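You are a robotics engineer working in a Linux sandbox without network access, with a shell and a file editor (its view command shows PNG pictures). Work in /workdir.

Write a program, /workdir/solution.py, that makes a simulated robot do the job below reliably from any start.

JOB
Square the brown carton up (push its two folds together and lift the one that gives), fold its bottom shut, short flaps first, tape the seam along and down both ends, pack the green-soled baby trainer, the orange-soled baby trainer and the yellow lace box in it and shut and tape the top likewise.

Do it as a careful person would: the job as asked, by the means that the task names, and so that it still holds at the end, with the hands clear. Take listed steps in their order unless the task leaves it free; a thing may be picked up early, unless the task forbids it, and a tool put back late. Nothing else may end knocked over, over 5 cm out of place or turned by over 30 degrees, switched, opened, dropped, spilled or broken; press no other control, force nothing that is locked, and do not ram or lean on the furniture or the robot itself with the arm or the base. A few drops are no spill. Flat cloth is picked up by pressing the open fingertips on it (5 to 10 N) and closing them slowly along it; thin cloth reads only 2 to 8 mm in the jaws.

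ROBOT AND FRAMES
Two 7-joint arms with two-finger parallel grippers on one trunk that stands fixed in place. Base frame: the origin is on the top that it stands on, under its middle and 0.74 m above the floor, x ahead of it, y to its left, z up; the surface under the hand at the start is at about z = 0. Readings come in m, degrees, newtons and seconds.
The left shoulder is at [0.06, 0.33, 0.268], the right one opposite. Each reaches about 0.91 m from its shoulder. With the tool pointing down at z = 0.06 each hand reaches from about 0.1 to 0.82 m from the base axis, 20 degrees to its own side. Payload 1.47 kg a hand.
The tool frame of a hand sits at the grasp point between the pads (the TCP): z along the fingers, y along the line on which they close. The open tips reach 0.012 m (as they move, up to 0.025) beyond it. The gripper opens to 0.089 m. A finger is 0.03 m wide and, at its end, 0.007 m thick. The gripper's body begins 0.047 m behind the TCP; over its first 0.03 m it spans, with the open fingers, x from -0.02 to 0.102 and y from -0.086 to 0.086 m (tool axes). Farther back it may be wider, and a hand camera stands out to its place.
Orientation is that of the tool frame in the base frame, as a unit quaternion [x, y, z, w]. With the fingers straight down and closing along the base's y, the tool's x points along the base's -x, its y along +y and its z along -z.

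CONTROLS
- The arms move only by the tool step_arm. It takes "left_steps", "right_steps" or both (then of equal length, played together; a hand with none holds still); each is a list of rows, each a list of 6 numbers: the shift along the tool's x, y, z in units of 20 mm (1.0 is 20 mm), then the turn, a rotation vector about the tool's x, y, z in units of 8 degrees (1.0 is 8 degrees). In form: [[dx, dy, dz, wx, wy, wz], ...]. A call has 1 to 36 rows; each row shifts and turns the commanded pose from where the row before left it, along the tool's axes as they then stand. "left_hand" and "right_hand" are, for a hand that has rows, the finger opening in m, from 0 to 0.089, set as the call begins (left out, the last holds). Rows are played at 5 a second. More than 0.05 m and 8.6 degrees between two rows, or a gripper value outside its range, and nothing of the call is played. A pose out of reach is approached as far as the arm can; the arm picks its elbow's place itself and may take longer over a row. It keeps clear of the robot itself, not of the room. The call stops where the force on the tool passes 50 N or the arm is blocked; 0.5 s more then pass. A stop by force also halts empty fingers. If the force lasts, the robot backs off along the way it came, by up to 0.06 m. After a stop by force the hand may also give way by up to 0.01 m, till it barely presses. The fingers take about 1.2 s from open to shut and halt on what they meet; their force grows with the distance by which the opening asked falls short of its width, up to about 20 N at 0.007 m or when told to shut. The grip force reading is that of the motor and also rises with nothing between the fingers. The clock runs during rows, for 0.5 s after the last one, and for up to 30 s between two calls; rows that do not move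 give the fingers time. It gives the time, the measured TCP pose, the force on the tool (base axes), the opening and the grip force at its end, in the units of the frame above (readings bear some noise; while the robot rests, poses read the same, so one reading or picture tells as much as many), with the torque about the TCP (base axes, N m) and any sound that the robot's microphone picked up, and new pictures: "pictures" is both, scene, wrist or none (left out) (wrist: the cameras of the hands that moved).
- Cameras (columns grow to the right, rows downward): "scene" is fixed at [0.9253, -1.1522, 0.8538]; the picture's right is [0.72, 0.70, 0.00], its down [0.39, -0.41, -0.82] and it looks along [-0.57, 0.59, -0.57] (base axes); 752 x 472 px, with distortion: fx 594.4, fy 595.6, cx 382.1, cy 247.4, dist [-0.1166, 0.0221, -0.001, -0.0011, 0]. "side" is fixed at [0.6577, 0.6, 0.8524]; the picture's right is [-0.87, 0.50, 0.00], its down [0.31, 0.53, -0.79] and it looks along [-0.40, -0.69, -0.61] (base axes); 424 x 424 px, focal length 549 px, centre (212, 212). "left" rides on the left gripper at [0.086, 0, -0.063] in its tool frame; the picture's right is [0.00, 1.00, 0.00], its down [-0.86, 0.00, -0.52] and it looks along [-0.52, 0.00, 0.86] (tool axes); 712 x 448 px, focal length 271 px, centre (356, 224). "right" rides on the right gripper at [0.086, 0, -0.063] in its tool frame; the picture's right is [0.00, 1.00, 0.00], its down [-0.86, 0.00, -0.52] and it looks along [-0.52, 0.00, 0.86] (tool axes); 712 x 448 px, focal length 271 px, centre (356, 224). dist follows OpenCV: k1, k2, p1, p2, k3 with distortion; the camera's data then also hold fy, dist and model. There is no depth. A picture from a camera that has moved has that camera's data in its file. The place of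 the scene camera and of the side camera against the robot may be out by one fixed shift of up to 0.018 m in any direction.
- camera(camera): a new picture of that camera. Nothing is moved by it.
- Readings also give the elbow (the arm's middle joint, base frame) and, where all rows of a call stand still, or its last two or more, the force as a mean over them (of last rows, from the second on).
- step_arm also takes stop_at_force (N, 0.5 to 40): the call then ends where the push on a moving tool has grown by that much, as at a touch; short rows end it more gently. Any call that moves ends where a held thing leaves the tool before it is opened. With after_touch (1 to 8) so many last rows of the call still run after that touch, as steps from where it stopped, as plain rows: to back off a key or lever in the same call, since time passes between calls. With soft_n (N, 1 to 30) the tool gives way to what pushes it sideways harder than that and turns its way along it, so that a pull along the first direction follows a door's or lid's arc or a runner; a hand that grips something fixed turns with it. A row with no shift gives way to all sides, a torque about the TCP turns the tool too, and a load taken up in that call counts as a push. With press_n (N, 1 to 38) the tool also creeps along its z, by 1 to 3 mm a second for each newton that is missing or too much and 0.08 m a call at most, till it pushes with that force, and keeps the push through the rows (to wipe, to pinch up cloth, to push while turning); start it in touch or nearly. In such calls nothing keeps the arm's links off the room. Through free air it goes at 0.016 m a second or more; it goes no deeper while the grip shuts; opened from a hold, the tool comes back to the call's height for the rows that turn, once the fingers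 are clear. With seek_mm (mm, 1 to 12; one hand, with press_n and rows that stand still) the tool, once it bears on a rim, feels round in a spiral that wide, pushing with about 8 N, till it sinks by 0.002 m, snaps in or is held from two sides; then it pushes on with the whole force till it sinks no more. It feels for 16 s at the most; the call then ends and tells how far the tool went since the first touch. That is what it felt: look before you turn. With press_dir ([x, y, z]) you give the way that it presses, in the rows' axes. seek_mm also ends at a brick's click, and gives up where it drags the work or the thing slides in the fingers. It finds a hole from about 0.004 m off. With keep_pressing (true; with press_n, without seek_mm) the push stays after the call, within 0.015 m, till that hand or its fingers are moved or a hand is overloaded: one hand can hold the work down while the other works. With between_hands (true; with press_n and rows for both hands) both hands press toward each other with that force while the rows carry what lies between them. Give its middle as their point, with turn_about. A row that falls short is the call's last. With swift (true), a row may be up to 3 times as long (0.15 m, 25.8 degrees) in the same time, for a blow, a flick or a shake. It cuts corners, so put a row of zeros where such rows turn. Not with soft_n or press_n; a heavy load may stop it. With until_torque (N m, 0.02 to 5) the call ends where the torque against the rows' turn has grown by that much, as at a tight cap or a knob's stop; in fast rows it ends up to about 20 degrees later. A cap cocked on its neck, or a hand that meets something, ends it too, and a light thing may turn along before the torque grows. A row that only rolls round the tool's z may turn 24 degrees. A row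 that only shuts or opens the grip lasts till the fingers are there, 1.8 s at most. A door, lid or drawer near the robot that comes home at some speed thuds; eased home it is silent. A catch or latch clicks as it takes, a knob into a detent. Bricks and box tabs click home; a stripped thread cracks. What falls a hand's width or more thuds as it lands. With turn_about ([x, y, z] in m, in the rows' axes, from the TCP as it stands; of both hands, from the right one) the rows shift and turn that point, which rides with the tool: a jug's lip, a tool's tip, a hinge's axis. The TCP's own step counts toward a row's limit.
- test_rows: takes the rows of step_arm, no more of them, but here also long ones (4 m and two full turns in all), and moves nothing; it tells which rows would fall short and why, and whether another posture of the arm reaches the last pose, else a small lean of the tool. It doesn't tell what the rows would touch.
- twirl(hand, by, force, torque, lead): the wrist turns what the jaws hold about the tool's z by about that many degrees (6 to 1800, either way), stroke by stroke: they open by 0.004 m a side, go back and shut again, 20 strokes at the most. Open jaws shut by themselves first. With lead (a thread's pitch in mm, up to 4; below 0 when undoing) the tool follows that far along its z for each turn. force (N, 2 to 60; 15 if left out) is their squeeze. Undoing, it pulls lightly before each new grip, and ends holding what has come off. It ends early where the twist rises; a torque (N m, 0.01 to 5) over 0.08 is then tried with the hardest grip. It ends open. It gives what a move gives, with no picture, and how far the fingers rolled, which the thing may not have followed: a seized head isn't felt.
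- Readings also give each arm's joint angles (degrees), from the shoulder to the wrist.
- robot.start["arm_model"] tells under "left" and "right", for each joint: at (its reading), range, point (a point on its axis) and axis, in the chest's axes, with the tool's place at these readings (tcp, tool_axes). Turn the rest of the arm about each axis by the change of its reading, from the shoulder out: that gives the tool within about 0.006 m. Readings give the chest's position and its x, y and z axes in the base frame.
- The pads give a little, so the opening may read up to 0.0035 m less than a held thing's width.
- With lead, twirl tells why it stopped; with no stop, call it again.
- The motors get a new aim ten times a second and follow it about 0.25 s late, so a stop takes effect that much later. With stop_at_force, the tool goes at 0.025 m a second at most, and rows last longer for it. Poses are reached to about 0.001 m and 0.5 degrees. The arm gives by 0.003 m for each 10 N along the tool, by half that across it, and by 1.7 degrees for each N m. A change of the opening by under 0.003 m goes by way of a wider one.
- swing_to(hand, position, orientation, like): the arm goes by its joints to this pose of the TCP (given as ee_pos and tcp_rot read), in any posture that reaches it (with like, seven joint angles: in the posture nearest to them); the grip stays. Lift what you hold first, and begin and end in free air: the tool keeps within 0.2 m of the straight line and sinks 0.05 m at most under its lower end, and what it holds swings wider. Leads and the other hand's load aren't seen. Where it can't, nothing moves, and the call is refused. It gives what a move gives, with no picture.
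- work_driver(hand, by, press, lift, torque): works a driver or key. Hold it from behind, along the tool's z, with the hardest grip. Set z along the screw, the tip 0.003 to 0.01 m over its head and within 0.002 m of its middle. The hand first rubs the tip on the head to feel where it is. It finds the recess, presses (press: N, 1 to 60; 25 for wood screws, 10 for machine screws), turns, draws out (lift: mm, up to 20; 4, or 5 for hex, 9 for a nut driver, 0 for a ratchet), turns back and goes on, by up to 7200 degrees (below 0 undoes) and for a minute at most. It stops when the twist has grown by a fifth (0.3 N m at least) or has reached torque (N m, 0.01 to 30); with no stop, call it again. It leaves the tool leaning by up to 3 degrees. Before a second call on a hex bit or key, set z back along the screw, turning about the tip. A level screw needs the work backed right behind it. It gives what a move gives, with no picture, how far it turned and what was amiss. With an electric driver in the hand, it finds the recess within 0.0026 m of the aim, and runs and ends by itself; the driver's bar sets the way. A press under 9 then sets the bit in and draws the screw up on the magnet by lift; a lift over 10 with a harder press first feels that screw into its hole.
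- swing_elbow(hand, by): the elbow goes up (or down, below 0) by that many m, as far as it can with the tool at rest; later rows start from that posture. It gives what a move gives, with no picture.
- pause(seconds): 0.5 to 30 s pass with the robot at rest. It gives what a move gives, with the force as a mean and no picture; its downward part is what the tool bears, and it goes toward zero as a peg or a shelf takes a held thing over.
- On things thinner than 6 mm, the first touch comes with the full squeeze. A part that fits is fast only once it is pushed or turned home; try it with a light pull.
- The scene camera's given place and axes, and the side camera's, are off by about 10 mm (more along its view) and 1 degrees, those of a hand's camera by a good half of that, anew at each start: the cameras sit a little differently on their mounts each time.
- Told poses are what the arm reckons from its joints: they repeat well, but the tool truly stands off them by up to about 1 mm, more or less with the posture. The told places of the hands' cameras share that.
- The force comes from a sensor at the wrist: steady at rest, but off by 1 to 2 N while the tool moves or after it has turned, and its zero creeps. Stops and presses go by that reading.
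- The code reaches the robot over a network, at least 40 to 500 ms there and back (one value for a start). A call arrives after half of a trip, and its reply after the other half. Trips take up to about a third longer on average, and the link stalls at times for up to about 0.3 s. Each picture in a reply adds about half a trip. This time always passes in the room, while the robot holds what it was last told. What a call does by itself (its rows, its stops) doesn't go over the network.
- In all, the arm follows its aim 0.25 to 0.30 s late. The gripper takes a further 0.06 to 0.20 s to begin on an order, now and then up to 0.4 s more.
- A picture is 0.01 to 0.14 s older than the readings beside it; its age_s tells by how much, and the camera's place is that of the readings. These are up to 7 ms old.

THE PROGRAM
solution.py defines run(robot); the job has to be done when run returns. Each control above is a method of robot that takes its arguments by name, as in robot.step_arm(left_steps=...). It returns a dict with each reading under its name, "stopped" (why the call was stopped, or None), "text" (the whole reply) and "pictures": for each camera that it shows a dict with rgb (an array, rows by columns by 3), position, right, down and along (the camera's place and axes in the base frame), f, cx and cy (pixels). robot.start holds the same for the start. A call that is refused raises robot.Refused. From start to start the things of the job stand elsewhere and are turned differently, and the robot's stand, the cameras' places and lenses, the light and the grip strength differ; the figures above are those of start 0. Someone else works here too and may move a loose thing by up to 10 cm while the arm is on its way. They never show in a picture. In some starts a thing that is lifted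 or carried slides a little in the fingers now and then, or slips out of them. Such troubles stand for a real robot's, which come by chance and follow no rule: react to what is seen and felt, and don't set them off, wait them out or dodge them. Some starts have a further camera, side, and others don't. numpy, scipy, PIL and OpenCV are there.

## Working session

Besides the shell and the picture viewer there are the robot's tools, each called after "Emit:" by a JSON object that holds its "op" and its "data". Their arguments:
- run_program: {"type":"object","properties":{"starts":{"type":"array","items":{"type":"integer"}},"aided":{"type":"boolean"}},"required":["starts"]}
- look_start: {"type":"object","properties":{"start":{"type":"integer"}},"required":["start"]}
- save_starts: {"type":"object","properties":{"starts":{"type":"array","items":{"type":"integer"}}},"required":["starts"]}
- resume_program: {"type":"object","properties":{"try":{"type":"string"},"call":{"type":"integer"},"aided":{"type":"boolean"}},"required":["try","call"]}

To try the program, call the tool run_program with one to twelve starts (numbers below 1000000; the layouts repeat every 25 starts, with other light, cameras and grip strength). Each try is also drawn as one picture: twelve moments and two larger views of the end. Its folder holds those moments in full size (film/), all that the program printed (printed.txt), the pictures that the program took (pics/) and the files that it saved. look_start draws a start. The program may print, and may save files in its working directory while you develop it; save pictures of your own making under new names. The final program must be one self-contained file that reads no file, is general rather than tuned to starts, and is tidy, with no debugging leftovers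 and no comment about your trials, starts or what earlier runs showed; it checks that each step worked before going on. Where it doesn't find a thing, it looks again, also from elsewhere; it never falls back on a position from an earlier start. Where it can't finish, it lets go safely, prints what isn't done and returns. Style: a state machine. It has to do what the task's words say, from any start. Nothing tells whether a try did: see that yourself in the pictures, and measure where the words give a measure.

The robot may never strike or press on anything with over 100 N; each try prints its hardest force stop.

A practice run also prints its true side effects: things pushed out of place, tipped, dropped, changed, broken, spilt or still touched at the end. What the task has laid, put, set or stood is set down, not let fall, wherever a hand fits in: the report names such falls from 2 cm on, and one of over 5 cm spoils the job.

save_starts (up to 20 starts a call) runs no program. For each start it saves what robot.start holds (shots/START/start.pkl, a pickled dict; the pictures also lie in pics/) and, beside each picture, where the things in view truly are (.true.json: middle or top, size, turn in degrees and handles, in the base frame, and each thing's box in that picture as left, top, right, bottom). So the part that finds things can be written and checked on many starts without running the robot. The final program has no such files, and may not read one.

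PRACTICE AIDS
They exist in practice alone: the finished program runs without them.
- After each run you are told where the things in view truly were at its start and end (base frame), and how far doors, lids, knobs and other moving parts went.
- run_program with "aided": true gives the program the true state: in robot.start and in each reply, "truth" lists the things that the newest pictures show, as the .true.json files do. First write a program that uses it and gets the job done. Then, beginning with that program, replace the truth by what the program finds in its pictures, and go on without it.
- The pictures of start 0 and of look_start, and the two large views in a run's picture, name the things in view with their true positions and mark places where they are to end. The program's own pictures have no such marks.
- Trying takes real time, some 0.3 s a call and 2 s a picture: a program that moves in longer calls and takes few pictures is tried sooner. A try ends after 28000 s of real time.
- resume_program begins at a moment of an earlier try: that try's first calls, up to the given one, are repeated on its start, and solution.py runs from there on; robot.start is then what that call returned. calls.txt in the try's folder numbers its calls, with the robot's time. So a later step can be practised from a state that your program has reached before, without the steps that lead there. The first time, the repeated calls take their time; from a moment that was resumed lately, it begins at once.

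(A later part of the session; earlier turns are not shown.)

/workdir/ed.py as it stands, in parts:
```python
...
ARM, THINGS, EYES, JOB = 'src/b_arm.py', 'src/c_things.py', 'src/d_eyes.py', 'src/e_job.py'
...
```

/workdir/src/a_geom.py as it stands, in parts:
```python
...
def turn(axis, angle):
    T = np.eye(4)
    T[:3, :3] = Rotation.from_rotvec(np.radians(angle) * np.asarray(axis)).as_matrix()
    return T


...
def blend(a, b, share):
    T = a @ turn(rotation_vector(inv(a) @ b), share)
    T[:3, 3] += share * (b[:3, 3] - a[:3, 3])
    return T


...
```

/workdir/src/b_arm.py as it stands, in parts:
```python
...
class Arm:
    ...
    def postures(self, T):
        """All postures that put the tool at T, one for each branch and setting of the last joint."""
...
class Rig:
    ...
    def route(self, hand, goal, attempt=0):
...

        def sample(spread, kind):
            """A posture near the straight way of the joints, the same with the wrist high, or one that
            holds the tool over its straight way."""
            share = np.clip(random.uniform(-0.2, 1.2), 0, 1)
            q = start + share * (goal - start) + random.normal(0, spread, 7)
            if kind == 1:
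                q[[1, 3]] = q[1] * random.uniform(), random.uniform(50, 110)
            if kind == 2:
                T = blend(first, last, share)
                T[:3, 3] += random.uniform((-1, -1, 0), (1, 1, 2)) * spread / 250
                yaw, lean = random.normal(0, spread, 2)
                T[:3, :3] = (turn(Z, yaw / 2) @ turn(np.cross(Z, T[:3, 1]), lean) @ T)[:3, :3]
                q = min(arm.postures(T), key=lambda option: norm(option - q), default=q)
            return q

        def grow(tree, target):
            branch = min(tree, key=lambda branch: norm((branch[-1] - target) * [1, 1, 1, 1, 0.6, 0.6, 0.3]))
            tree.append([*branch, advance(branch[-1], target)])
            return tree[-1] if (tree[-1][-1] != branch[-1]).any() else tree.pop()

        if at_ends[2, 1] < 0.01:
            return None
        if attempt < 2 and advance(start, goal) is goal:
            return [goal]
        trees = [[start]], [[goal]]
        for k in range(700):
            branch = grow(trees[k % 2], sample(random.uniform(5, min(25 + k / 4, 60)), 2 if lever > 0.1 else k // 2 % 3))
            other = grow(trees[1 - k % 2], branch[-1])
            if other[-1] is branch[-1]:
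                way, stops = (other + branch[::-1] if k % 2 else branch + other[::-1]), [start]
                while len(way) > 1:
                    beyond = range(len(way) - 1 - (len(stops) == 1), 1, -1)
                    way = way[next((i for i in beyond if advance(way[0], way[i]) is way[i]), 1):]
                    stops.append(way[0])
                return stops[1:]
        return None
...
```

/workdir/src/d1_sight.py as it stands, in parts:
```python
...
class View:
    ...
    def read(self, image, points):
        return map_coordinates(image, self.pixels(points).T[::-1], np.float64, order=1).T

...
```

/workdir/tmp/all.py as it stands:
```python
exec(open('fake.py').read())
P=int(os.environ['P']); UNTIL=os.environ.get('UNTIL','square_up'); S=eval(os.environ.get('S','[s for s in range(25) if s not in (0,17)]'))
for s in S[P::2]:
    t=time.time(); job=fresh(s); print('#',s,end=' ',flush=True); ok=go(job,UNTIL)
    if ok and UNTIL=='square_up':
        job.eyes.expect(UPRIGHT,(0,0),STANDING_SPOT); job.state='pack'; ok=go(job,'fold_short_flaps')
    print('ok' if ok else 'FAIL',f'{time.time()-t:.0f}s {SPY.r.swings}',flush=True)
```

```bash
cd /workdir && python3 - <<'EOF'
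from ed import *
s=open(ARM).read()
a=s.index('        def sample(spread, kind):'); b=s.index('        def grow(')
s=s[:a]+'''        def over_the_way(spread, tree):
            """A posture that holds the tool over its straight way."""
            share = np.clip(random.uniform(-0.2, 1.2), 0, 1)
            q = start + share * (goal - start) + random.normal(0, spread, 7)
            T = blend(first, last, share)
            T[:3, 3] += random.uniform((-1, -1, 0), (1, 1, 2)) * spread / 250
            yaw, lean = random.normal(0, spread, 2)
            T[:3, :3] = (turn(Z, yaw / 2) @ turn(np.cross(Z, T[:3, 1]), lean) @ T)[:3, :3]
            return min(arm.postures(T), key=lambda option: norm(option - q), default=q)

        def wrist_high(spread, tree):
            shares = np.clip(random.uniform(-0.5, 1.5, 2), 0, 1).repeat((4, 3))
            q = start + shares * (goal - start) + random.normal(0, spread / 2, 7)
            q[[1, 3]] = q[1] * random.uniform(), random.uniform(50, 120)
            return q

        def near_the_tree(spread, tree):
            return tree[random.integers(len(tree))][-1] + random.normal(0, 1.5 * spread, 7) * random.integers(2, size=7)

'''+s[b:]
s=s.replace("""            branch = grow(trees[k % 2], sample(random.uniform(5, min(25 + k / 4, 60)), 2 if lever > 0.1 else k // 2 % 3))
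""","""            sample = (over_the_way, wrist_high, near_the_tree)[0 if lever > 0.1 else k // 2 % 3]
            branch = grow(trees[k % 2], sample(random.uniform(5, min(25 + k / 4, 60)), trees[k % 2]))
""")
open(ARM,'w').write(s)
EOF
S="[6,13,11,7]" UNTIL=done T=300 ./par tmp/all.py | cut -c1-150
```

```text
# 6     plan pick 6.0 mut 225 | l 7,22,63,146,153,-74,10 o/r 52,30 lim 21
    route l none 6s 12,29,59,146,148,-72,16 > 61,20,-53,122,-2,88,155 52,147,28,46,225,421 4
    route l none 6s 12,29,59,146,148,-72,16 > -99,-44,102,121,16,91,135 52,141,28,46,225,338 4
    route l none 6s 12,29,59,146,148,-72,16 > 84,64,-87,119,29,98,120 52,129,28,46,225,263 4
    route l none 6s 12,29,59,146,148,-72,16 > -97,-87,83,117,41,111,105 52,110,28,30,225,222 4
EXC clear_bench the work is out of reach for the left arm [('clear_bench', 203), ('set_aside', 306), ('lay_down', 311), ('ready_alone', 395), ('ready'
FAIL 33s 18
# 11     route l none 6s -5,-44,0,132,0,92,-5 > 19,15,73,110,152,-49,-145 139,126,83,25,350,50 0
    route l none 6s -5,-44,0,132,0,92,-5 > -155,-12,-115,110,158,-48,-150 139,128,83,25,350,50 0
    plan hold_flaps 13.4 mut 43 | l 51,7,33,109,168,-46,-160 o/r 130,36 lim 7 | r -5,-17,6,90,28,134,10 o/r 73,71 lim 44
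    route l none 4s -5,-44,0,132,0,92,-5 > 51,7,33,109,168,-46,-160 139,130,83,25,350,50 0
    plan hold_flaps 25.0 mut 8 | l 108,-21,-28,142,-21,38,25 o/r 112,16 lim 31 | r -5,-17,6,90,28,134,10 o/r 73,71 lim 44
    route l 6 3s -5,-44,0,132,0,92,-5 > 108,-21,-28,142,-21,38,25 139,125,83,16,350,50 0
   !! bear_down:635 l own 119 room 48 mut 12 lim 35 q 84,-10,-22,146,-55,16,67
== hold_flaps 28.6s 11 swings
   !! tape_first_end:655 r own 118 room 162 mut 9 lim 72 q 23,19,37,69,17,106,62
   !! tape_seam:662 l own 120 room 65 mut 14 lim 35 q 87,-16,-23,144,-47,23,58
    plan lay_down 4.2 mut 450 | r 102,-36,-58,155,142,-53,105 o/r 89,45 lim 22
    route r 5 4s 59,27,21,105,-12,50,-4 > 102,-36,-58,155,142,-53,105 153,89,38,50,51,461 4
ok 76s 175
# 13     plan lay_down 12.4 mut 22 | r 62,25,26,105,-32,55,-75 o/r 153,31 lim 74
    route l none 6s -5,-44,0,132,0,92,-5 > 19,15,73,110,152,-49,-145 139,126,83,25,350,50 0
    route l none 7s -5,-44,0,132,0,92,-5 > -155,-12,-115,110,158,-48,-150 139,128,83,25,350,50 0
    plan hold_flaps 13.4 mut 43 | l 51,7,33,109,168,-46,-160 o/r 130,36 lim 7 | r -5,-17,6,90,28,134,10 o/r 73,92 lim 44
    route l none 6s -5,-44,0,132,0,92,-5 > 51,7,33,109,168,-46,-160 139,130,83,25,350,50 0
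    plan hold_flaps 25.0 mut 8 | l 108,-21,-28,142,-21,38,25 o/r 112,16 lim 31 | r -5,-17,6,90,28,134,10 o/r 73,92 lim 44
    route l 6 4s -5,-44,0,132,0,92,-5 > 108,-21,-28,142,-21,38,25 139,125,83,16,350,50 0
   !! bear_down:635 l own 119 room 48 mut 12 lim 35 q 84,-10,-22,146,-55,16,67
== hold_flaps 34.0s 11 swings
   !! tape_first_end:655 r own 118 room 162 mut 9 lim 72 q 23,19,37,69,17,106,62
   !! tape_seam:662 l own 120 room 65 mut 14 lim 35 q 87,-16,-23,144,-47,23,58
ok 76s 159
# 7     route l none 7s -5,-44,0,132,0,92,-5 > 19,15,73,110,152,-49,-145 139,126,83,25,350,50 0
    route l none 4s -5,-44,0,132,0,92,-5 > -155,-12,-115,110,158,-48,-150 139,128,83,25,350,50 0
    plan hold_flaps 13.4 mut 43 | l 51,7,33,109,168,-46,-160 o/r 130,36 lim 7 | r -5,-17,6,90,28,134,10 o/r 73,92 lim 44
    route l none 4s -5,-44,0,132,0,92,-5 > 51,7,33,109,168,-46,-160 139,130,83,25,350,50 0
    plan hold_flaps 25.0 mut 8 | l 108,-21,-28,142,-21,38,25 o/r 112,16 lim 31 | r -5,-17,6,90,28,134,10 o/r 73,92 lim 44
    route l 6 3s -5,-44,0,132,0,92,-5 > 108,-21,-28,142,-21,38,25 139,125,83,16,350,50 0
== hold_flaps 24.5s 11 swings
ok 46s 159
```

```bash
cd /workdir && wc src/*.py dev/*.py && cat src/a_geom.py && cat src/b_arm.py
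```

```text
   118    426   3239 src/a_geom.py
   451   2820  22635 src/b_arm.py
   120    879   6168 src/c_things.py
   210   1387  11389 src/d1_sight.py
   142    806   7008 src/d2_eyes.py
   703   3938  34781 src/e_job.py
    50    466   3638 dev/cheat.py
    18    128   1032 dev/e1.py
    18    202   1615 dev/e10.py
     5     46    286 dev/e11.py
    16    180   1180 dev/e12.py
    15    146    988 dev/e13.py
    20    281   1783 dev/e14.py
    15    125   1079 dev/e15.py
    12    111    946 dev/e16.py
    15    129    924 dev/e17.py
     4     39    253 dev/e18.py
    14     54    575 dev/e2.py
    25    172   1393 dev/e3.py
    24    153   1122 dev/e4.py
    24    188   1341 dev/e5.py
    19     99    925 dev/e6.py
    17    100    981 dev/e7.py
    18    115   1012 dev/e8.py
    16    135   1012 dev/e9.py
    74    600   4859 dev/hook.py
    39    392   3090 dev/judge.py
     1      3   4445 dev/mem.py
    15    172   1256 dev/s1.py
     1      3     38 dev/t.py
   408   4246  26463 dev/xlib.py
  2627  18541 147456 total
"""Squares up a flat carton, shuts and tapes its bottom, packs it, and shuts and tapes its top.

Lengths are in metres and angles in degrees; a pose is a 4 x 4 matrix in the base frame.
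The job is the state machine in class Job; Eyes finds things, Rig moves the arms.
"""
import collections
import functools
import itertools
import re

import cv2
import numpy as np
from numpy.linalg import inv, norm
from scipy.ndimage import map_coordinates
from scipy.optimize import least_squares
from scipy.spatial.transform import Rotation

LEFT, RIGHT = 'left', 'right'
HANDS = (LEFT, RIGHT)
SIDE = {LEFT: 1, RIGHT: -1}
OTHER = {LEFT: RIGHT, RIGHT: LEFT}
X, Y, Z = np.eye(3)
OPEN = 0.089


class Trouble(Exception):
    """A step did not come out as it should."""


# ---------------------------------------------------------------- geometry

def sin(angle):
    return np.sin(np.radians(angle))


def cos(angle):
    return np.cos(np.radians(angle))


def wrap(angle, period=360):
    return (angle + period / 2) % period - period / 2


def shift(*offset):
    T = np.eye(4)
    T[:3, 3] = np.ravel(offset)
    return T


def turn(axis, angle):
    T = np.eye(4)
    T[:3, :3] = Rotation.from_rotvec(np.radians(angle) * np.asarray(axis)).as_matrix()
    return T


def on_table(x, y, yaw=0.0):
    return shift(x, y, 0) @ turn(Z, yaw)


def yaw_of(T):
    return np.degrees(np.arctan2(T[1, 0], T[0, 0]))


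def raised(T, height):
    return shift(0, 0, height) @ T


def apply(T, points):
    return np.asarray(points, float) @ T[:3, :3].T + T[:3, 3]


def down(heading):
    """The tool pointing down, with its camera toward the heading."""
    return turn(Z, heading) @ turn(X, 180)


def gap(a, b):
    """Distance and angle between two poses."""
    cosine = (np.trace(a[:3, :3].T @ b[:3, :3]) - 1) / 2
    return norm(a[:3, 3] - b[:3, 3]), np.degrees(np.arccos(np.clip(cosine, -1, 1)))


def rotation_vector(T):
    return Rotation.from_matrix(T[:3, :3]).as_rotvec(degrees=True)


def blend(a, b, share):
    T = a @ turn(rotation_vector(inv(a) @ b), share)
    T[:3, 3] += share * (b[:3, 3] - a[:3, 3])
    return T


def fill_in(ways, step, angle):
    """Cuts each hand's list of poses into short steps that the hands take together."""
    paths = {hand: [way[0]] for hand, way in ways.items()}
    for i in range(1, max(map(len, ways.values()))):
        legs = {hand: (paths[hand][-1], way[min(i, len(way) - 1)]) for hand, way in ways.items()}
        count = max(1, int(np.ceil(max(np.max(np.divide(gap(*leg), (step, angle))) for leg in legs.values()))))
        for hand, leg in legs.items():
            paths[hand] += [blend(*leg, (k + 1) / count) for k in range(count)]
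    return paths


class Block:
    """A box in a frame, given by its ranges along that frame's axes."""

    def __init__(self, frame, *ranges):
        self.frame = frame @ shift(np.mean(ranges, axis=1))
        self.back = inv(self.frame)
        self.half = np.ptp(ranges, axis=1) / 2

    def distance(self, points):
        excess = np.abs(apply(self.back, points)) - self.half
        return norm(np.maximum(excess, 0), axis=-1) + np.minimum(excess.max(-1), 0)


def nearest(blocks, points):
    return min(block.distance(points).min() for block in blocks)


# ---------------------------------------------------------------- the arms

def chain(link, radius, *points):
    """Balls (link, x, y, z, radius) that fill a tube through the points."""
    balls = []
        count = int(np.ceil(norm(np.subtract(a, b)) / (0.9 * radius)))
        balls += [(link, *p, radius) for p in np.linspace(a, b, count, endpoint=False)]
    return balls + [(link, *points[-1], radius)]


def spin(axis, radians):
    """Rotation matrices about one coordinate axis."""
    i, j = (axis + 1) % 3, (axis + 2) % 3
    R = np.zeros(np.shape(radians) + (3, 3))
    R[..., axis, axis] = 1
    R[..., i, i] = R[..., j, j] = np.cos(radians)
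    R[..., j, i] = np.sin(radians)
    R[..., i, j] = -R[..., j, i]
    return R


class Arm:
    """Kinematics of one arm, and its shape as balls. Q is a stack of postures."""

    LIMITS = np.array([[-175, 175], [-116, 118], [-175, 175], [-3, 181], [-175, 175], [-95, 178], [-175, 175]])
    LINKS = np.array([[0, 0, 0], [0, 0, 0], [0, 0, 0], [0.0525, 0, 0.293], [-0.0775, 0, 0.3425],
                      [0, 0, 0], [-0.076, 0, 0.2469]])
    SHAPE = np.array(
        chain(0, 0.052, (0, 0, -0.22), (0, 0, 0))
        + chain(2, 0.046, (0, 0.075, 0), (0, 0.072, 0.11), (0, 0, 0.15), (0, 0, 0.21))
        + chain(3, 0.046, (0.026, 0, 0.25), (0.0525, 0, 0.293))
        + chain(4, 0.043, (0, -0.065, 0), (-0.0775, -0.06, 0.07), (-0.0775, 0, 0.13), (-0.0775, 0, 0.23))
        + chain(5, 0.038, (0, 0.025, -0.088), (0, 0.05, -0.0625), (0, 0.05, 0))
        + chain(6, 0.042, (0, 0, 0), (-0.076, 0, 0), (-0.076, 0, 0.09))
        + [(7, 0, y, -0.115, 0.037) for y in (-0.015, 0.015)] + [(7, 0, y, -0.075, 0.032) for y in (-0.022, 0.022)]
        + [(7, -0.038, 0, -0.095, 0.024), (7, 0.088, 0, -0.072, 0.02), (7, 0.06, 0, -0.098, 0.015)])
    TOOL_FLIP = np.array([-1, -1, 1])

    def __init__(self, side):
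        self.shoulder = np.array([0.06, 0.33 * side, 0.268])
        self.sense = np.array([-side, 1] * 3 + [-side], float)
        self.link = self.SHAPE[:, 0].astype(int)
        self.centres = self.SHAPE[:, 1:4] * [1, -side, 1]
        self.radii = self.SHAPE[:, 4]
        a, b = self.link[:, None], self.link[None]
        self.pairs = np.nonzero((a <= 2) & (b >= 5) | (a == 0) & (b >= 3) | (a == 4) & (b == 7)
                                | (a == 2) & (b == 4) & (self.centres[None, :, 2] > 0.15))

    def frames(self, Q):
        """Axes and origins of the base, the six inner links and the tool."""
        Q = np.radians(np.atleast_2d(Q)) * self.sense
        R, P = [np.tile(np.eye(3), (len(Q), 1, 1))], [np.tile(self.shoulder, (len(Q), 1))]
        for i in range(7):
            P.append(P[-1] + R[-1] @ self.LINKS[i])
            R.append(R[-1] @ spin(1 if i % 2 else 2, Q[:, i]))
        R[-1] = R[-1] * self.TOOL_FLIP
        return np.stack(R, 1), np.stack(P, 1)

    def tool(self, q):
        R, P = self.frames(q)
        T = shift(P[0, 7])
        T[:3, :3] = R[0, 7]
        return T

    def balls(self, Q, extra):
        """Centres and radii of the arm's balls, followed by extra ones that ride on the tool."""
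        R, P = self.frames(Q)
        link = np.r_[self.link, np.full(len(extra), 7)]
        centres = np.vstack([self.centres, extra[:, :3]])
        return P[:, link] + np.einsum('nkij,kj->nki', R[:, link], centres), np.r_[self.radii, extra[:, 3]]

    def spare_travel(self, Q):
        return np.minimum(Q - self.LIMITS[:, 0], self.LIMITS[:, 1] - Q).min(-1)

    def pitch(self, Q):
        """How far the tool is tipped from pointing down, about the line between its pads."""
        up = self.frames(Q)[0][:, 7, 2]
        return np.degrees(np.arctan2(up[:, 0], -up[:, 2]))

    def postures(self, T):
        """All postures that put the tool at T, one for each branch and setting of the last joint."""
        rolls = np.arange(-170, 171, 5.0)
        q7 = np.radians(np.tile(rolls, 2)) * self.sense[6]
        R6 = (T[:3, :3] * self.TOOL_FLIP) @ spin(2, -q7)
        reach = T[:3, 3] - R6 @ self.LINKS[6] - self.shoulder
        upper, fore = self.LINKS[3], self.LINKS[4]
        with np.errstate(invalid='ignore'):
            bend = np.arccos(((reach ** 2).sum(1) - upper @ upper - fore @ fore) / (2 * norm(upper) * norm(fore)))
            q4 = np.arctan2(upper[0], upper[2]) - np.arctan2(fore[0], fore[2]) + bend
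            in_forearm = spin(1, -q4) @ upper + fore
            in_wrist = np.einsum('nji,nj->ni', R6, reach)
            q5 = np.arcsin(-in_wrist[:, 1] / in_forearm[:, 0])
        q5[len(rolls):] = np.pi - q5[len(rolls):]
        q6 = np.arctan2(in_forearm[:, 0] * np.cos(q5), in_forearm[:, 2]) - np.arctan2(in_wrist[:, 0], in_wrist[:, 2])
        R3 = R6 @ spin(1, -q6) @ spin(2, -q5) @ spin(1, -q4)
        Q = np.column_stack([np.arctan2(R3[:, 1, 2], R3[:, 0, 2]), np.arccos(np.clip(R3[:, 2, 2], -1, 1)),
                             np.arctan2(R3[:, 2, 1], -R3[:, 2, 0]), q4, q5, q6, q7])
        Q = np.vstack([Q, Q * [1, -1, 1, 1, 1, 1, 1] + [np.pi, 0, np.pi, 0, 0, 0, 0]])
        Q = wrap(np.degrees(Q) * self.sense)
        return Q[self.spare_travel(Q) > 0]

    def follow(self, Q, path):
        """The postures by which step_arm takes the tool along the path from each of Q, and the worst miss."""
        Q = np.atleast_2d(Q)
        track, miss = [], np.zeros(len(Q))
        for T in path:
            for gain in (0.5, 1, 1):
                R, P = self.frames(Q)
                axes = np.stack([R[:, i + 1, :, 1 if i % 2 else 2] * self.sense[i] for i in range(7)], 1)
                J = np.concatenate([np.cross(axes, P[:, 7:] - P[:, 1:]), 0.3 * axes], 2)
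                E = T[:3, :3] @ R[:, 7].transpose(0, 2, 1)
                error = np.c_[T[:3, 3] - P[:, 7], 0.15 * (E[:, [2, 0, 1], [1, 2, 0]] - E[:, [1, 2, 0], [2, 0, 1]])]
                step = J @ np.linalg.solve(J.transpose(0, 2, 1) @ J + 1e-5 * np.eye(6), error[..., None])
                Q = Q + gain * np.degrees(step[..., 0])
            miss = np.maximum(miss, norm(error, axis=1))
            track.append(Q)
        return np.stack(track, 1), miss


def tip_length(width):
    """How far the fingertips reach beyond the TCP at an opening."""
    return np.interp(width, [0, 0.03, 0.06, 0.075, OPEN], [0.0245, 0.024, 0.021, 0.017, 0.012])


def finger_balls(width):
    tip = tip_length(width)
    return np.array([(0, s * (width / 2 + out), tip - back, 0.014) for s in (-1, 1)
                     for out, back in ((0.003, 0.012), (0.008, 0.036), (0.018, 0.06), (0.028, 0.08))])


NO_BALLS = np.zeros((0, 4))
BASE = np.eye(4)
MAST = [Block(BASE, (-0.03, 0.03), (-0.03, 0.03), (0, 2)), Block(BASE, (-0.09, 0.07), (-0.035, 0.035), (0, 0.11))]
FENCE = [Block(BASE, (-2, 2), (-2, 2), (-1, 0)), Block(BASE, (0.61, 2), (-2, 2), (0, 2)),
         Block(BASE, (-2, -0.31), (-2, 2), (0, 2)), Block(BASE, (0.0, 2), (0.5, 2), (0, 2))]
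REST = np.array([-5.0, -44, 0, 132, 0, 92, -5])
SHOULDER_BACK = np.array([110.0, 0, -112, 50, 0, 130, 0])
EASY, FAIR, TOO_AWKWARD = 1.3, 3, 25


class Rig:
    """Moves the arms, keeping them clear of each other and of the known obstacles."""

    def __init__(self, robot):
        self.robot = robot
        self.reply = robot.start
        self.arms = {hand: Arm(SIDE[hand]) for hand in HANDS}
        self.aim = {hand: self.pose(hand) for hand in HANDS}
        self.load = {hand: NO_BALLS for hand in HANDS}
        self.obstacles = {'mast': MAST, 'fence': FENCE}
        self.dead_ends = {hand: [] for hand in HANDS}
        self.sounds = []

    # readings

    def pose(self, hand):
        T = shift(self.reply[hand + '_ee_pos'])
        T[:3, :3] = Rotation.from_quat(self.reply[hand + '_tcp_rot']).as_matrix()
        return T

    def joints(self, hand):
        return np.array(self.reply[hand + '_joint angles'], float)

    def force(self, hand):
        return np.array(self.reply[hand + '_ft_force'], float)

    def width(self, hand):
        return self.reply[hand + '_width']

    # planning

    def balls(self, hand, Q):
        return self.arms[hand].balls(Q, np.vstack([finger_balls(self.width(hand)), self.load[hand]]))

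    def clearance(self, hand, Q, touching=None):
        """For each posture the arm's distance from itself and from the room.

        With touching, the obstacles it names do not count, nor do the fingers and their load.
        """
        arm = self.arms[hand]
        centres, radii = self.balls(hand, Q)
        i, j = arm.pairs
        own = (norm(centres[:, i] - centres[:, j], axis=2) - radii[i] - radii[j]).min(1)
        moving = slice(np.count_nonzero(arm.link == 0), len(radii) if touching is None else len(arm.link))
        blocks = [b for name, group in self.obstacles.items() if name not in (touching or ()) for b in group]
        room = np.min([(b.distance(centres[:, moving]) - radii[moving]).min(1) for b in blocks], axis=0)
        trunk, held = slice(np.count_nonzero(arm.link <= 4)), slice(len(arm.link), None)
        return own, np.minimum(room, ball_gap(centres[:, trunk], radii[trunk], centres[:, held], radii[held]))

    def spacing(self, hand, Q):
        """For each posture the arm's distance from the other arm as it stands."""
        return ball_gap(*self.balls(hand, Q), *self.balls(OTHER[hand], self.joints(OTHER[hand])))

    def tracks(self, hand, path, alone):
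        """The joint tracks by which the arm can follow a path, with their strain, the easiest first.

        An arm is reluctant to turn its wrist over, and if it works alone, to turn its shoulder round.
        """
        arm = self.arms[hand]
        starts = arm.postures(path[0])
        for posture in self.dead_ends[hand]:
            starts = starts[np.abs(starts - posture).max(1) > 40]
        if not len(starts):
            return []
        Q, miss = arm.follow(starts, path)
        jump = np.abs(np.diff(Q, axis=1, prepend=Q[:, :1])).max((1, 2))
        strain = (shortfall(arm.spare_travel(Q).min(1), 22, 6) + (jump / 25) ** 2 + 1000 * (miss > 0.01)
                  + ((Q[:, :, [1, 2, 4]] / [90, 200, 200]) ** 2).sum(2).mean(1)
                  + 2 * (Q[:, 0, 5] < 0) + alone * ((Q[:, 0, [0, 2]] / 135) ** 4).sum(1)
                  + (((Q[:, 0] - self.joints(hand)) / [250, 250, 250, 250, 250, 250, 600]) ** 2).sum(1))
        Q = Q[:, np.unique(np.linspace(0, len(path) - 1, 40).round().astype(int))]
        return [(strain[k], Q[k]) for k in np.argsort(strain) if strain[k] < TOO_AWKWARD]

    def plan(self, ways, touching=(), partner=None, limit=TOO_AWKWARD):
        """The cost and the joint tracks of the easiest manner to follow the ways; no tracks if all cost over the limit.

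        With a way for one hand only, partner is the posture of the other arm.
        """
        options = {hand: self.tracks(hand, path, len(ways) == 1) for hand, path in fill_in(ways, 0.03, 8).items()}
        for hand in set(HANDS) - set(ways):
            options[hand] = [(0, np.array([self.joints(hand) if partner is None else partner]))]

        @functools.cache
        def examine(hand, k):
            cost, Q = options[hand][k]
            if hand in ways:
                own, room = (d.min() for d in self.clearance(hand, Q, touching))
                cost += shortfall(own, 0.07, 0.012) + shortfall(room, 0.025, 0.007)
            return cost, self.balls(hand, Q)

        best = np.inf, None
        for (i, (left_strain, left)), (j, (right_strain, right)) in itertools.product(*(enumerate(options[hand]) for hand in HANDS)):
            if left_strain + right_strain < limit and examine(LEFT, i)[0] + right_strain < limit:
                cost = examine(LEFT, i)[0] + examine(RIGHT, j)[0]
                if cost < limit:
                    cost += shortfall(ball_gap(*examine(LEFT, i)[1], *examine(RIGHT, j)[1]).min(), 0.06, 0.011)
                if cost < limit:
                    best, limit = (cost, {LEFT: left, RIGHT: right}), cost
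        return best

    def choose(self, ways, touching=(), hands=HANDS):
        """The first of the ways that one arm follows with ease while the other gives room, or else
        the least awkward: (cost, hand, index)."""
        best = TOO_AWKWARD, None, None
        for (index, way), hand in itertools.product(enumerate(ways), hands):
            cost = self.plan({hand: way}, touching, giving_room(hand, way), best[0])[0]
            if cost < best[0]:
                best = cost, hand, index
            if cost < EASY:
                break
        return best

    def route(self, hand, goal, attempt=0):
        """Postures through which the arm can swing to the goal, or None. Each attempt finds another way.

        Two trees of free swings grow from both ends till they meet. What the hand carries is
        not tipped about the line between the pads, on which it could turn.
        """
        arm, start = self.arms[hand], self.joints(hand)
        ends = np.array([start, goal])
        at_ends = np.array([*self.clearance(hand, ends), self.spacing(hand, ends)]) - 0.004
        random, berth = np.random.default_rng(attempt), (0, 0.012, 0, 0.025, 0.005)[attempt]
        lever = norm(self.load[hand][:, :3], axis=1).max(initial=0)
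        pitches, first, last = arm.pitch(ends), arm.tool(start), arm.tool(goal)

        def free(Q):
            away = np.abs(Q[:, None] - ends).max(2)
            needed = np.minimum((at_ends[:, None] + (0.0002 + berth / 40) * away).min(2), np.add([[0.05], [0.03], [0.06]], berth))
            distances = np.array([*self.clearance(hand, Q), self.spacing(hand, Q)])
            tipped = np.abs(arm.pitch(Q) - pitches.mean()) - np.ptp(pitches) / 2
            return (distances > needed).all(0) & (tipped * lever < 2) & (arm.spare_travel(Q) > min(8, *arm.spare_travel(ends)) - 1)

        def advance(a, b):
            """b, if the arm gets there from a; else a posture well before it is blocked."""
            line = np.linspace(a, b, int(np.abs(a - b).max() / 3) + 2)
            for k in range(1, len(line), 12):
                blocked = np.flatnonzero(~free(line[k:k + 12]))
                if len(blocked):
                    return line[int(0.7 * (k + blocked[0] - 1))]
            return b

        def over_the_way(spread, tree):
            """A posture that holds the tool over its straight way."""
            share = np.clip(random.uniform(-0.2, 1.2), 0, 1)
            q = start + share * (goal - start) + random.normal(0, spread, 7)
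            T = blend(first, last, share)
            T[:3, 3] += random.uniform((-1, -1, 0), (1, 1, 2)) * spread / 250
            yaw, lean = random.normal(0, spread, 2)
            T[:3, :3] = (turn(Z, yaw / 2) @ turn(np.cross(Z, T[:3, 1]), lean) @ T)[:3, :3]
            return min(arm.postures(T), key=lambda option: norm(option - q), default=q)

        def wrist_high(spread, tree):
            shares = np.clip(random.uniform(-0.5, 1.5, 2), 0, 1).repeat((4, 3))
            q = start + shares * (goal - start) + random.normal(0, spread / 2, 7)
            q[[1, 3]] = q[1] * random.uniform(), random.uniform(50, 120)
            return q

        def near_the_tree(spread, tree):
            return tree[random.integers(len(tree))][-1] + random.normal(0, 1.5 * spread, 7) * random.integers(2, size=7)

        def grow(tree, target):
            branch = min(tree, key=lambda branch: norm((branch[-1] - target) * [1, 1, 1, 1, 0.6, 0.6, 0.3]))
            tree.append([*branch, advance(branch[-1], target)])
            return tree[-1] if (tree[-1][-1] != branch[-1]).any() else tree.pop()

        if at_ends[2, 1] < 0.01:
            return None
        if attempt < 2 and advance(start, goal) is goal:
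            return [goal]
        trees = [[start]], [[goal]]
        for k in range(700):
            sample = (over_the_way, wrist_high, near_the_tree)[0 if lever > 0.1 else k // 2 % 3]
            branch = grow(trees[k % 2], sample(random.uniform(5, min(25 + k / 4, 60)), trees[k % 2]))
            other = grow(trees[1 - k % 2], branch[-1])
            if other[-1] is branch[-1]:
                way, stops = (other + branch[::-1] if k % 2 else branch + other[::-1]), [start]
                while len(way) > 1:
                    beyond = range(len(way) - 1 - (len(stops) == 1), 1, -1)
                    way = way[next((i for i in beyond if advance(way[0], way[i]) is way[i]), 1):]
                    stops.append(way[0])
                return stops[1:]
        return None

    # motion

    def take_in(self, reply):
        self.reply = reply
        for line in reply['text'].splitlines():
            if line.startswith('heard:'):
                self.sounds += [word.strip() for word in line[6:].split(',')]

    def swing(self, hand, goal):
        """One straight move of the joints, in halves where the tool would stray far; returns whether it got there."""
        arm, start = self.arms[hand], self.joints(hand)
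        T = arm.tool(goal)
        places = arm.frames(np.linspace(start, goal, 9))[1][:, 7]
        strays = (norm(places - np.linspace(places[0], places[-1], 9), axis=1).max() > 0.14
                  or places[:, 2].min() < places[[0, -1], 2].min() - 0.03)
        if not strays:
            try:
                self.take_in(self.robot.swing_to(hand=hand, position=T[:3, 3].tolist(), like=goal.tolist(),
                                                 orientation=Rotation.from_matrix(T[:3, :3]).as_quat().tolist()))
            except self.robot.Refused:
                if np.abs(goal - start).max() < 15:
                    return False
            else:
                self.aim[hand] = self.pose(hand) if self.reply['stopped'] else T
                if self.reply['stopped']:
                    raise Trouble(f'the {hand} arm was stopped on its way')
                return self.stands_at(hand, goal)
        return self.swing(hand, (start + goal) / 2) and self.swing(hand, goal)

    def travel(self, hand, goal):
        for attempt in range(5):
            stops = self.route(hand, goal, attempt)
            if stops is None and attempt == 0:
                break
            if stops is not None and all(self.swing(hand, q) for q in stops):
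                return True
        self.dead_ends[hand].append(goal)
        return False

    def ready(self, ways, touching=()):
        """Brings each hand to the start of its way, in a posture that suits all of the way."""
        try:
            for _ in range(4):
                cost, tracks = self.plan(ways, touching)
                if cost > TOO_AWKWARD:
                    break
                order = sorted(ways, key=lambda hand: -self.spacing(hand, tracks[hand][:1])[0])
                if len(ways) > 1 and self.route(order[0], tracks[order[0]][0]) is None:
                    self.rest(order[1])
                if all(self.travel(hand, tracks[hand][0]) for hand in order):
                    return
        finally:
            self.dead_ends = {hand: [] for hand in HANDS}
        raise Trouble('the work is out of reach for the ' + ' and '.join(ways) + ' arm')

    def stands_at(self, hand, posture):
        return np.abs(self.joints(hand) - posture).max() < 12

    def rest(self, hand, posture=REST):
        """Takes the hand up and out of the way, if need be after the other."""
        if not (self.stands_at(hand, posture) or self.travel(hand, posture)
                or self.travel(OTHER[hand], REST) and self.travel(hand, posture)):
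            raise Trouble(f'the {hand} arm has no free way')

    def ready_alone(self, hand, way, touching=()):
        """As ready, for one hand, to which the other arm gives room."""
        if not self.stands_at(OTHER[hand], SHOULDER_BACK):
            self.rest(OTHER[hand], giving_room(hand, way))
        self.ready({hand: way}, touching)

    def move(self, ways, widths=None, step=0.025, angle=6.0, settle=0, **options):
        """Takes the hands through their poses together; returns whether they got to the end."""
        paths = fill_in({hand: [self.aim[hand], *way] for hand, way in ways.items()}, step, angle)
        paths = {hand: path[1:] + path[-1:] * settle for hand, path in paths.items()}
        options.update({hand + '_hand': float(width) for hand, width in (widths or {}).items()})
        done = 0
        while done < max(map(len, paths.values())):
            for hand, path in paths.items():
                part = [self.aim[hand], *path[done:done + 36]]
                steps = [inv(a) @ b for a, b in zip(part, part[1:])]
                options[hand + '_steps'] = [np.r_[T[:3, 3] / 0.02, rotation_vector(T) / 8].tolist() for T in steps]
                self.aim[hand] = part[-1]
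            self.take_in(self.robot.step_arm(**options))
            stopped = self.reply['stopped'] or ''
            if not stopped and 'out of reach' not in self.reply['text']:
                done += 36
                continue
            self.aim.update({hand: self.pose(hand) for hand in (HANDS if stopped else ways)})
            # Fingers that come off card they pressed on are reported as if they had lost it.
            parted = re.search(r'row (\d+) \((\w+) hand\): the held thing left', stopped)
            if not parted or len(self.load[parted[2]]):
                return False
            done += max(int(parted[1]) - 2, 0)
        return True

    def follow(self, ways, **options):
        """As move, for a motion that has to get to its end."""
        if not self.move(ways, **options):
            raise Trouble('a move of the ' + ' and '.join(ways) + ' hand was cut short')

    def grip(self, widths):
        widths = {hand: width for hand, width in widths.items() if abs(width - self.width(hand)) > 0.001}
        if widths:
            self.move({hand: [self.aim[hand]] for hand in widths}, widths, settle=1)

    def touch(self, hand, T, force):
        """Moves slowly toward T; returns whether the hand met something."""
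        self.move({hand: [T]}, step=0.002, stop_at_force=force)
        return bool(self.reply['stopped'])


def giving_room(hand, way):
    """The posture in which the other arm leaves the hand room for its way."""
    return SHOULDER_BACK if min(SIDE[hand] * T[1, 3] for T in way) < -0.09 else REST


def ball_gap(centres_a, radii_a, centres_b, radii_b):
    """The least distance between two sets of balls, for each of a stack of such sets."""
    squares = ((centres_a ** 2).sum(2)[:, :, None] + (centres_b ** 2).sum(2)[:, None]
               - 2 * centres_a @ centres_b.transpose(0, 2, 1))
    return (np.sqrt(np.maximum(squares, 0)) - radii_a[:, None] - radii_b).min((1, 2))


def shortfall(value, wanted, scale):
    return (np.maximum(0, wanted - value) / scale) ** 2
```

```bash
cd /workdir && cat src/c_things.py
```

```text
# ---------------------------------------------------------------- the things

GREEN, ORANGE, LACES = 'green-soled trainer', 'orange-soled trainer', 'lace box'
GUN, CARTON, LEAFLET = 'tape gun', 'carton', 'leaflet'
GOODS = (LACES, ORANGE, GREEN)

# A thing's frame lies on the table under it. A trainer's x points to its toe, the gun's to its nose.
EXTENT = {GREEN: ((-0.074, 0.074), (-0.0265, 0.0265), (0, 0.058)),
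          ORANGE: ((-0.074, 0.074), (-0.0265, 0.0265), (0, 0.058)),
          LACES: ((-0.045, 0.045), (-0.02, 0.02), (0, 0.026)),
          GUN: ((-0.153, 0.153), (-0.056, 0.069), (0, 0.058))}

# The carton's y runs along its seams. While it lies, its frame is under the long wall that is
# lowest, its top flaps point along x, and the fold that gives is toward -y.
LENGTH, WIDTH, WALL, FLAP, CARD = 0.22, 0.15, 0.092, 0.075, 0.004
TUBE = WALL + 2 * FLAP
END, FLANK = LENGTH / 2 + CARD, WIDTH / 2 + CARD

# The stances that the carton goes through, with its reach along x and its height in each.
FLAT, LYING, INVERTED, ON_SIDE, UPRIGHT = 'flat', 'lying', 'inverted', 'on its side', 'upright'
REACH = {FLAT: TUBE / 2, LYING: TUBE / 2, INVERTED: FLANK, ON_SIDE: 0.0855, UPRIGHT: FLANK}
HEIGHT = {FLAT: 0.013, LYING: 2 * FLANK, INVERTED: 0.171, ON_SIDE: 2 * FLANK, UPRIGHT: 0.096}
SHEET = ((-TUBE / 2, TUBE / 2), (-LENGTH / 2 - WIDTH, LENGTH / 2), (0, HEIGHT[FLAT]))

GUN_ROLLER, GUN_NOSE, ROLLER_RADIUS = (0.139, -0.044, 0.029), (0.151, 0, 0), 0.012
GUN_BALLS = np.array([(0.139, -0.044, z, 0.013) for z in (0.01, 0.029, 0.048)]
                     + [(0.105, -0.015, z, 0.018) for z in (0.012, 0.044)]
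                     + [(0.035 + 0.032 * cos(a), 0.015 + 0.032 * sin(a), z, 0.024)
                        for a in range(0, 360, 45) for z in (0.016, 0.042)]
                     + [(x, -0.012, 0.029, 0.02) for x in (-0.035, -0.07)])

# The leaflet's frame is at the middle of its front edge, with x pointing in under its face.
LEAFLET_WIDTH, LEAFLET_FACE, LEAFLET_LEAN = 0.42, 0.297, 26.8


def corners(ranges):
    return np.array(list(itertools.product(*ranges)), float)


def footprint(name, pose):
    """Points spread over the patch of table that a thing covers."""
    along, across, _ = EXTENT[name]
    return apply(pose, corners((np.linspace(*along, 7), np.linspace(*across, 3), [0.01])))


def blocks_of(name, pose):
    if name == LEAFLET:
        across = -LEAFLET_WIDTH / 2, LEAFLET_WIDTH / 2
        return [Block(pose @ turn(Y, LEAFLET_LEAN), (0, 0.06), across, (0, LEAFLET_FACE)), Block(pose, (0.01, 0.2), across, (0, 0.01))]
    return [Block(pose, *EXTENT[name])]


def carton_blocks(pose, stance):
    if stance == FLAT:
        return [Block(pose, *SHEET)]
    flaps = 0.06 if stance in (INVERTED, UPRIGHT) else 0
    return [Block(pose, (-REACH[stance], REACH[stance]), (-END, END), (0, HEIGHT[stance] + flaps))]


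def oval(x, y, z, length, width=None, count=12):
    angles = np.linspace(0, 360, count, endpoint=False)
    return np.c_[x + length / 2 * cos(angles), y + (width or length) / 2 * sin(angles), np.full(count, z)]


def border(ranges, out):
    """Points round the top of a box, this far outside it."""
    along, across = (np.linspace(low - out, high + out, 5) for low, high in ranges[:2])
    return np.array([(x, y, ranges[2][1]) for x in along for y in across if x in along[::4] or y in across[::4]])


# A thing is found by its marks, and then measured by the outline that its parts have in one colour.
# The parts may depend on further values, each within about its spread of 0.
Looks = collections.namedtuple('Looks', 'marks colour parts spreads', defaults=[()])


def box_looks(colour, ranges):
    marks = [(colour, border(ranges, -0.006)), ('not ' + colour, border(ranges, 0.008))]
    return Looks(marks, colour, lambda: [corners(ranges)])


def trainer_looks(colour):
    marks = [('white', oval(-0.044, 0, 0.057, 0.016, 0.006)), (colour, oval(-0.044, 0, 0.057, 0.044, 0.028)),
             (colour, oval(-0.004, 0, 0.052, 0.03, 0.01)), ('black', oval(0.042, 0, 0.035, 0.02, 0.012))]
    heel = np.vstack([oval(-0.04, 0, 0.003, 0.068, 0.047), oval(-0.042, 0, 0.03, 0.06, 0.042), oval(-0.044, 0, 0.057, 0.05, 0.03)])
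    front = np.vstack([oval(0.014, 0, 0.004, 0.11, 0.054), oval(0.02, 0, 0.02, 0.108, 0.052), oval(-0.01, 0, 0.05, 0.04, 0.02)])
    return Looks(marks, 'not grey', lambda: [heel, front])


def gun_looks():
    marks = [('red', oval(0.035, 0.015, 0.056, 0.056)), ('orange', oval(0.035, 0.015, 0.054, 0.093)),
             ('red', oval(-0.09, -0.012, 0.04, 0.11, 0.008))]
    handle = np.array([(x, -0.012 + y, 0.029 + z) for x in (-0.152, -0.026) for y, z, _ in oval(0, 0, 0, 0.024, 0.036)])
    return Looks(marks, 'red', lambda: [oval(0.035, 0.015, 0.055, 0.073, count=24), handle])


def carton_looks(stance, flaps):
    """The squared carton. Its shape has a skew and, while it stands, a change of angle for each upper flap."""
    reach, height = REACH[stance], HEIGHT[stance]
    inside = np.add(((-reach, reach), (-END, END), (0, height)), (CARD, -CARD))

    def parts(skew=0.0, *bends):
        shear = np.eye(4)
        shear[1, 0 if flaps else 2] = skew
        shapes = [np.vstack([corners(inside + CARD * np.outer(axis, (-1, 1))) for axis in (X, Y, Z)])]
        for k, bend in enumerate(bends):
            out, half, z = ((LENGTH / 2, WIDTH / 2 - CARD, height - 2 * CARD), (WIDTH / 2, LENGTH / 2, height - CARD))[k % 2]
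            hinge = turn(Z, 90 - 90 * k) @ shift(out, 0, z) @ turn(Y, -flaps[k % 2] - bend)
            shapes.append(apply(hinge, corners(((0, CARD), (-half, half), (0, FLAP)))))
        return [apply(shear, shape) for shape in shapes]

    marks = [('card', border(((-reach, reach), (-END, END), (0, z)), -0.007)) for z in (0.007, height - 0.007)]
    if flaps and not flaps[1]:
        marks.append(('card', corners(((-WIDTH / 2, WIDTH / 2), (-0.1, 0, 0.1), [height + FLAP - 0.02]))))
    return Looks(marks, 'card', parts, (0.05, 8, 8, 8, 8) if flaps else (0.05,))


LOOKS = {GREEN: trainer_looks('green'), ORANGE: trainer_looks('orange'), GUN: gun_looks(),
         LACES: box_looks('yellow', EXTENT[LACES]), CARTON: box_looks('card', SHEET)}
```

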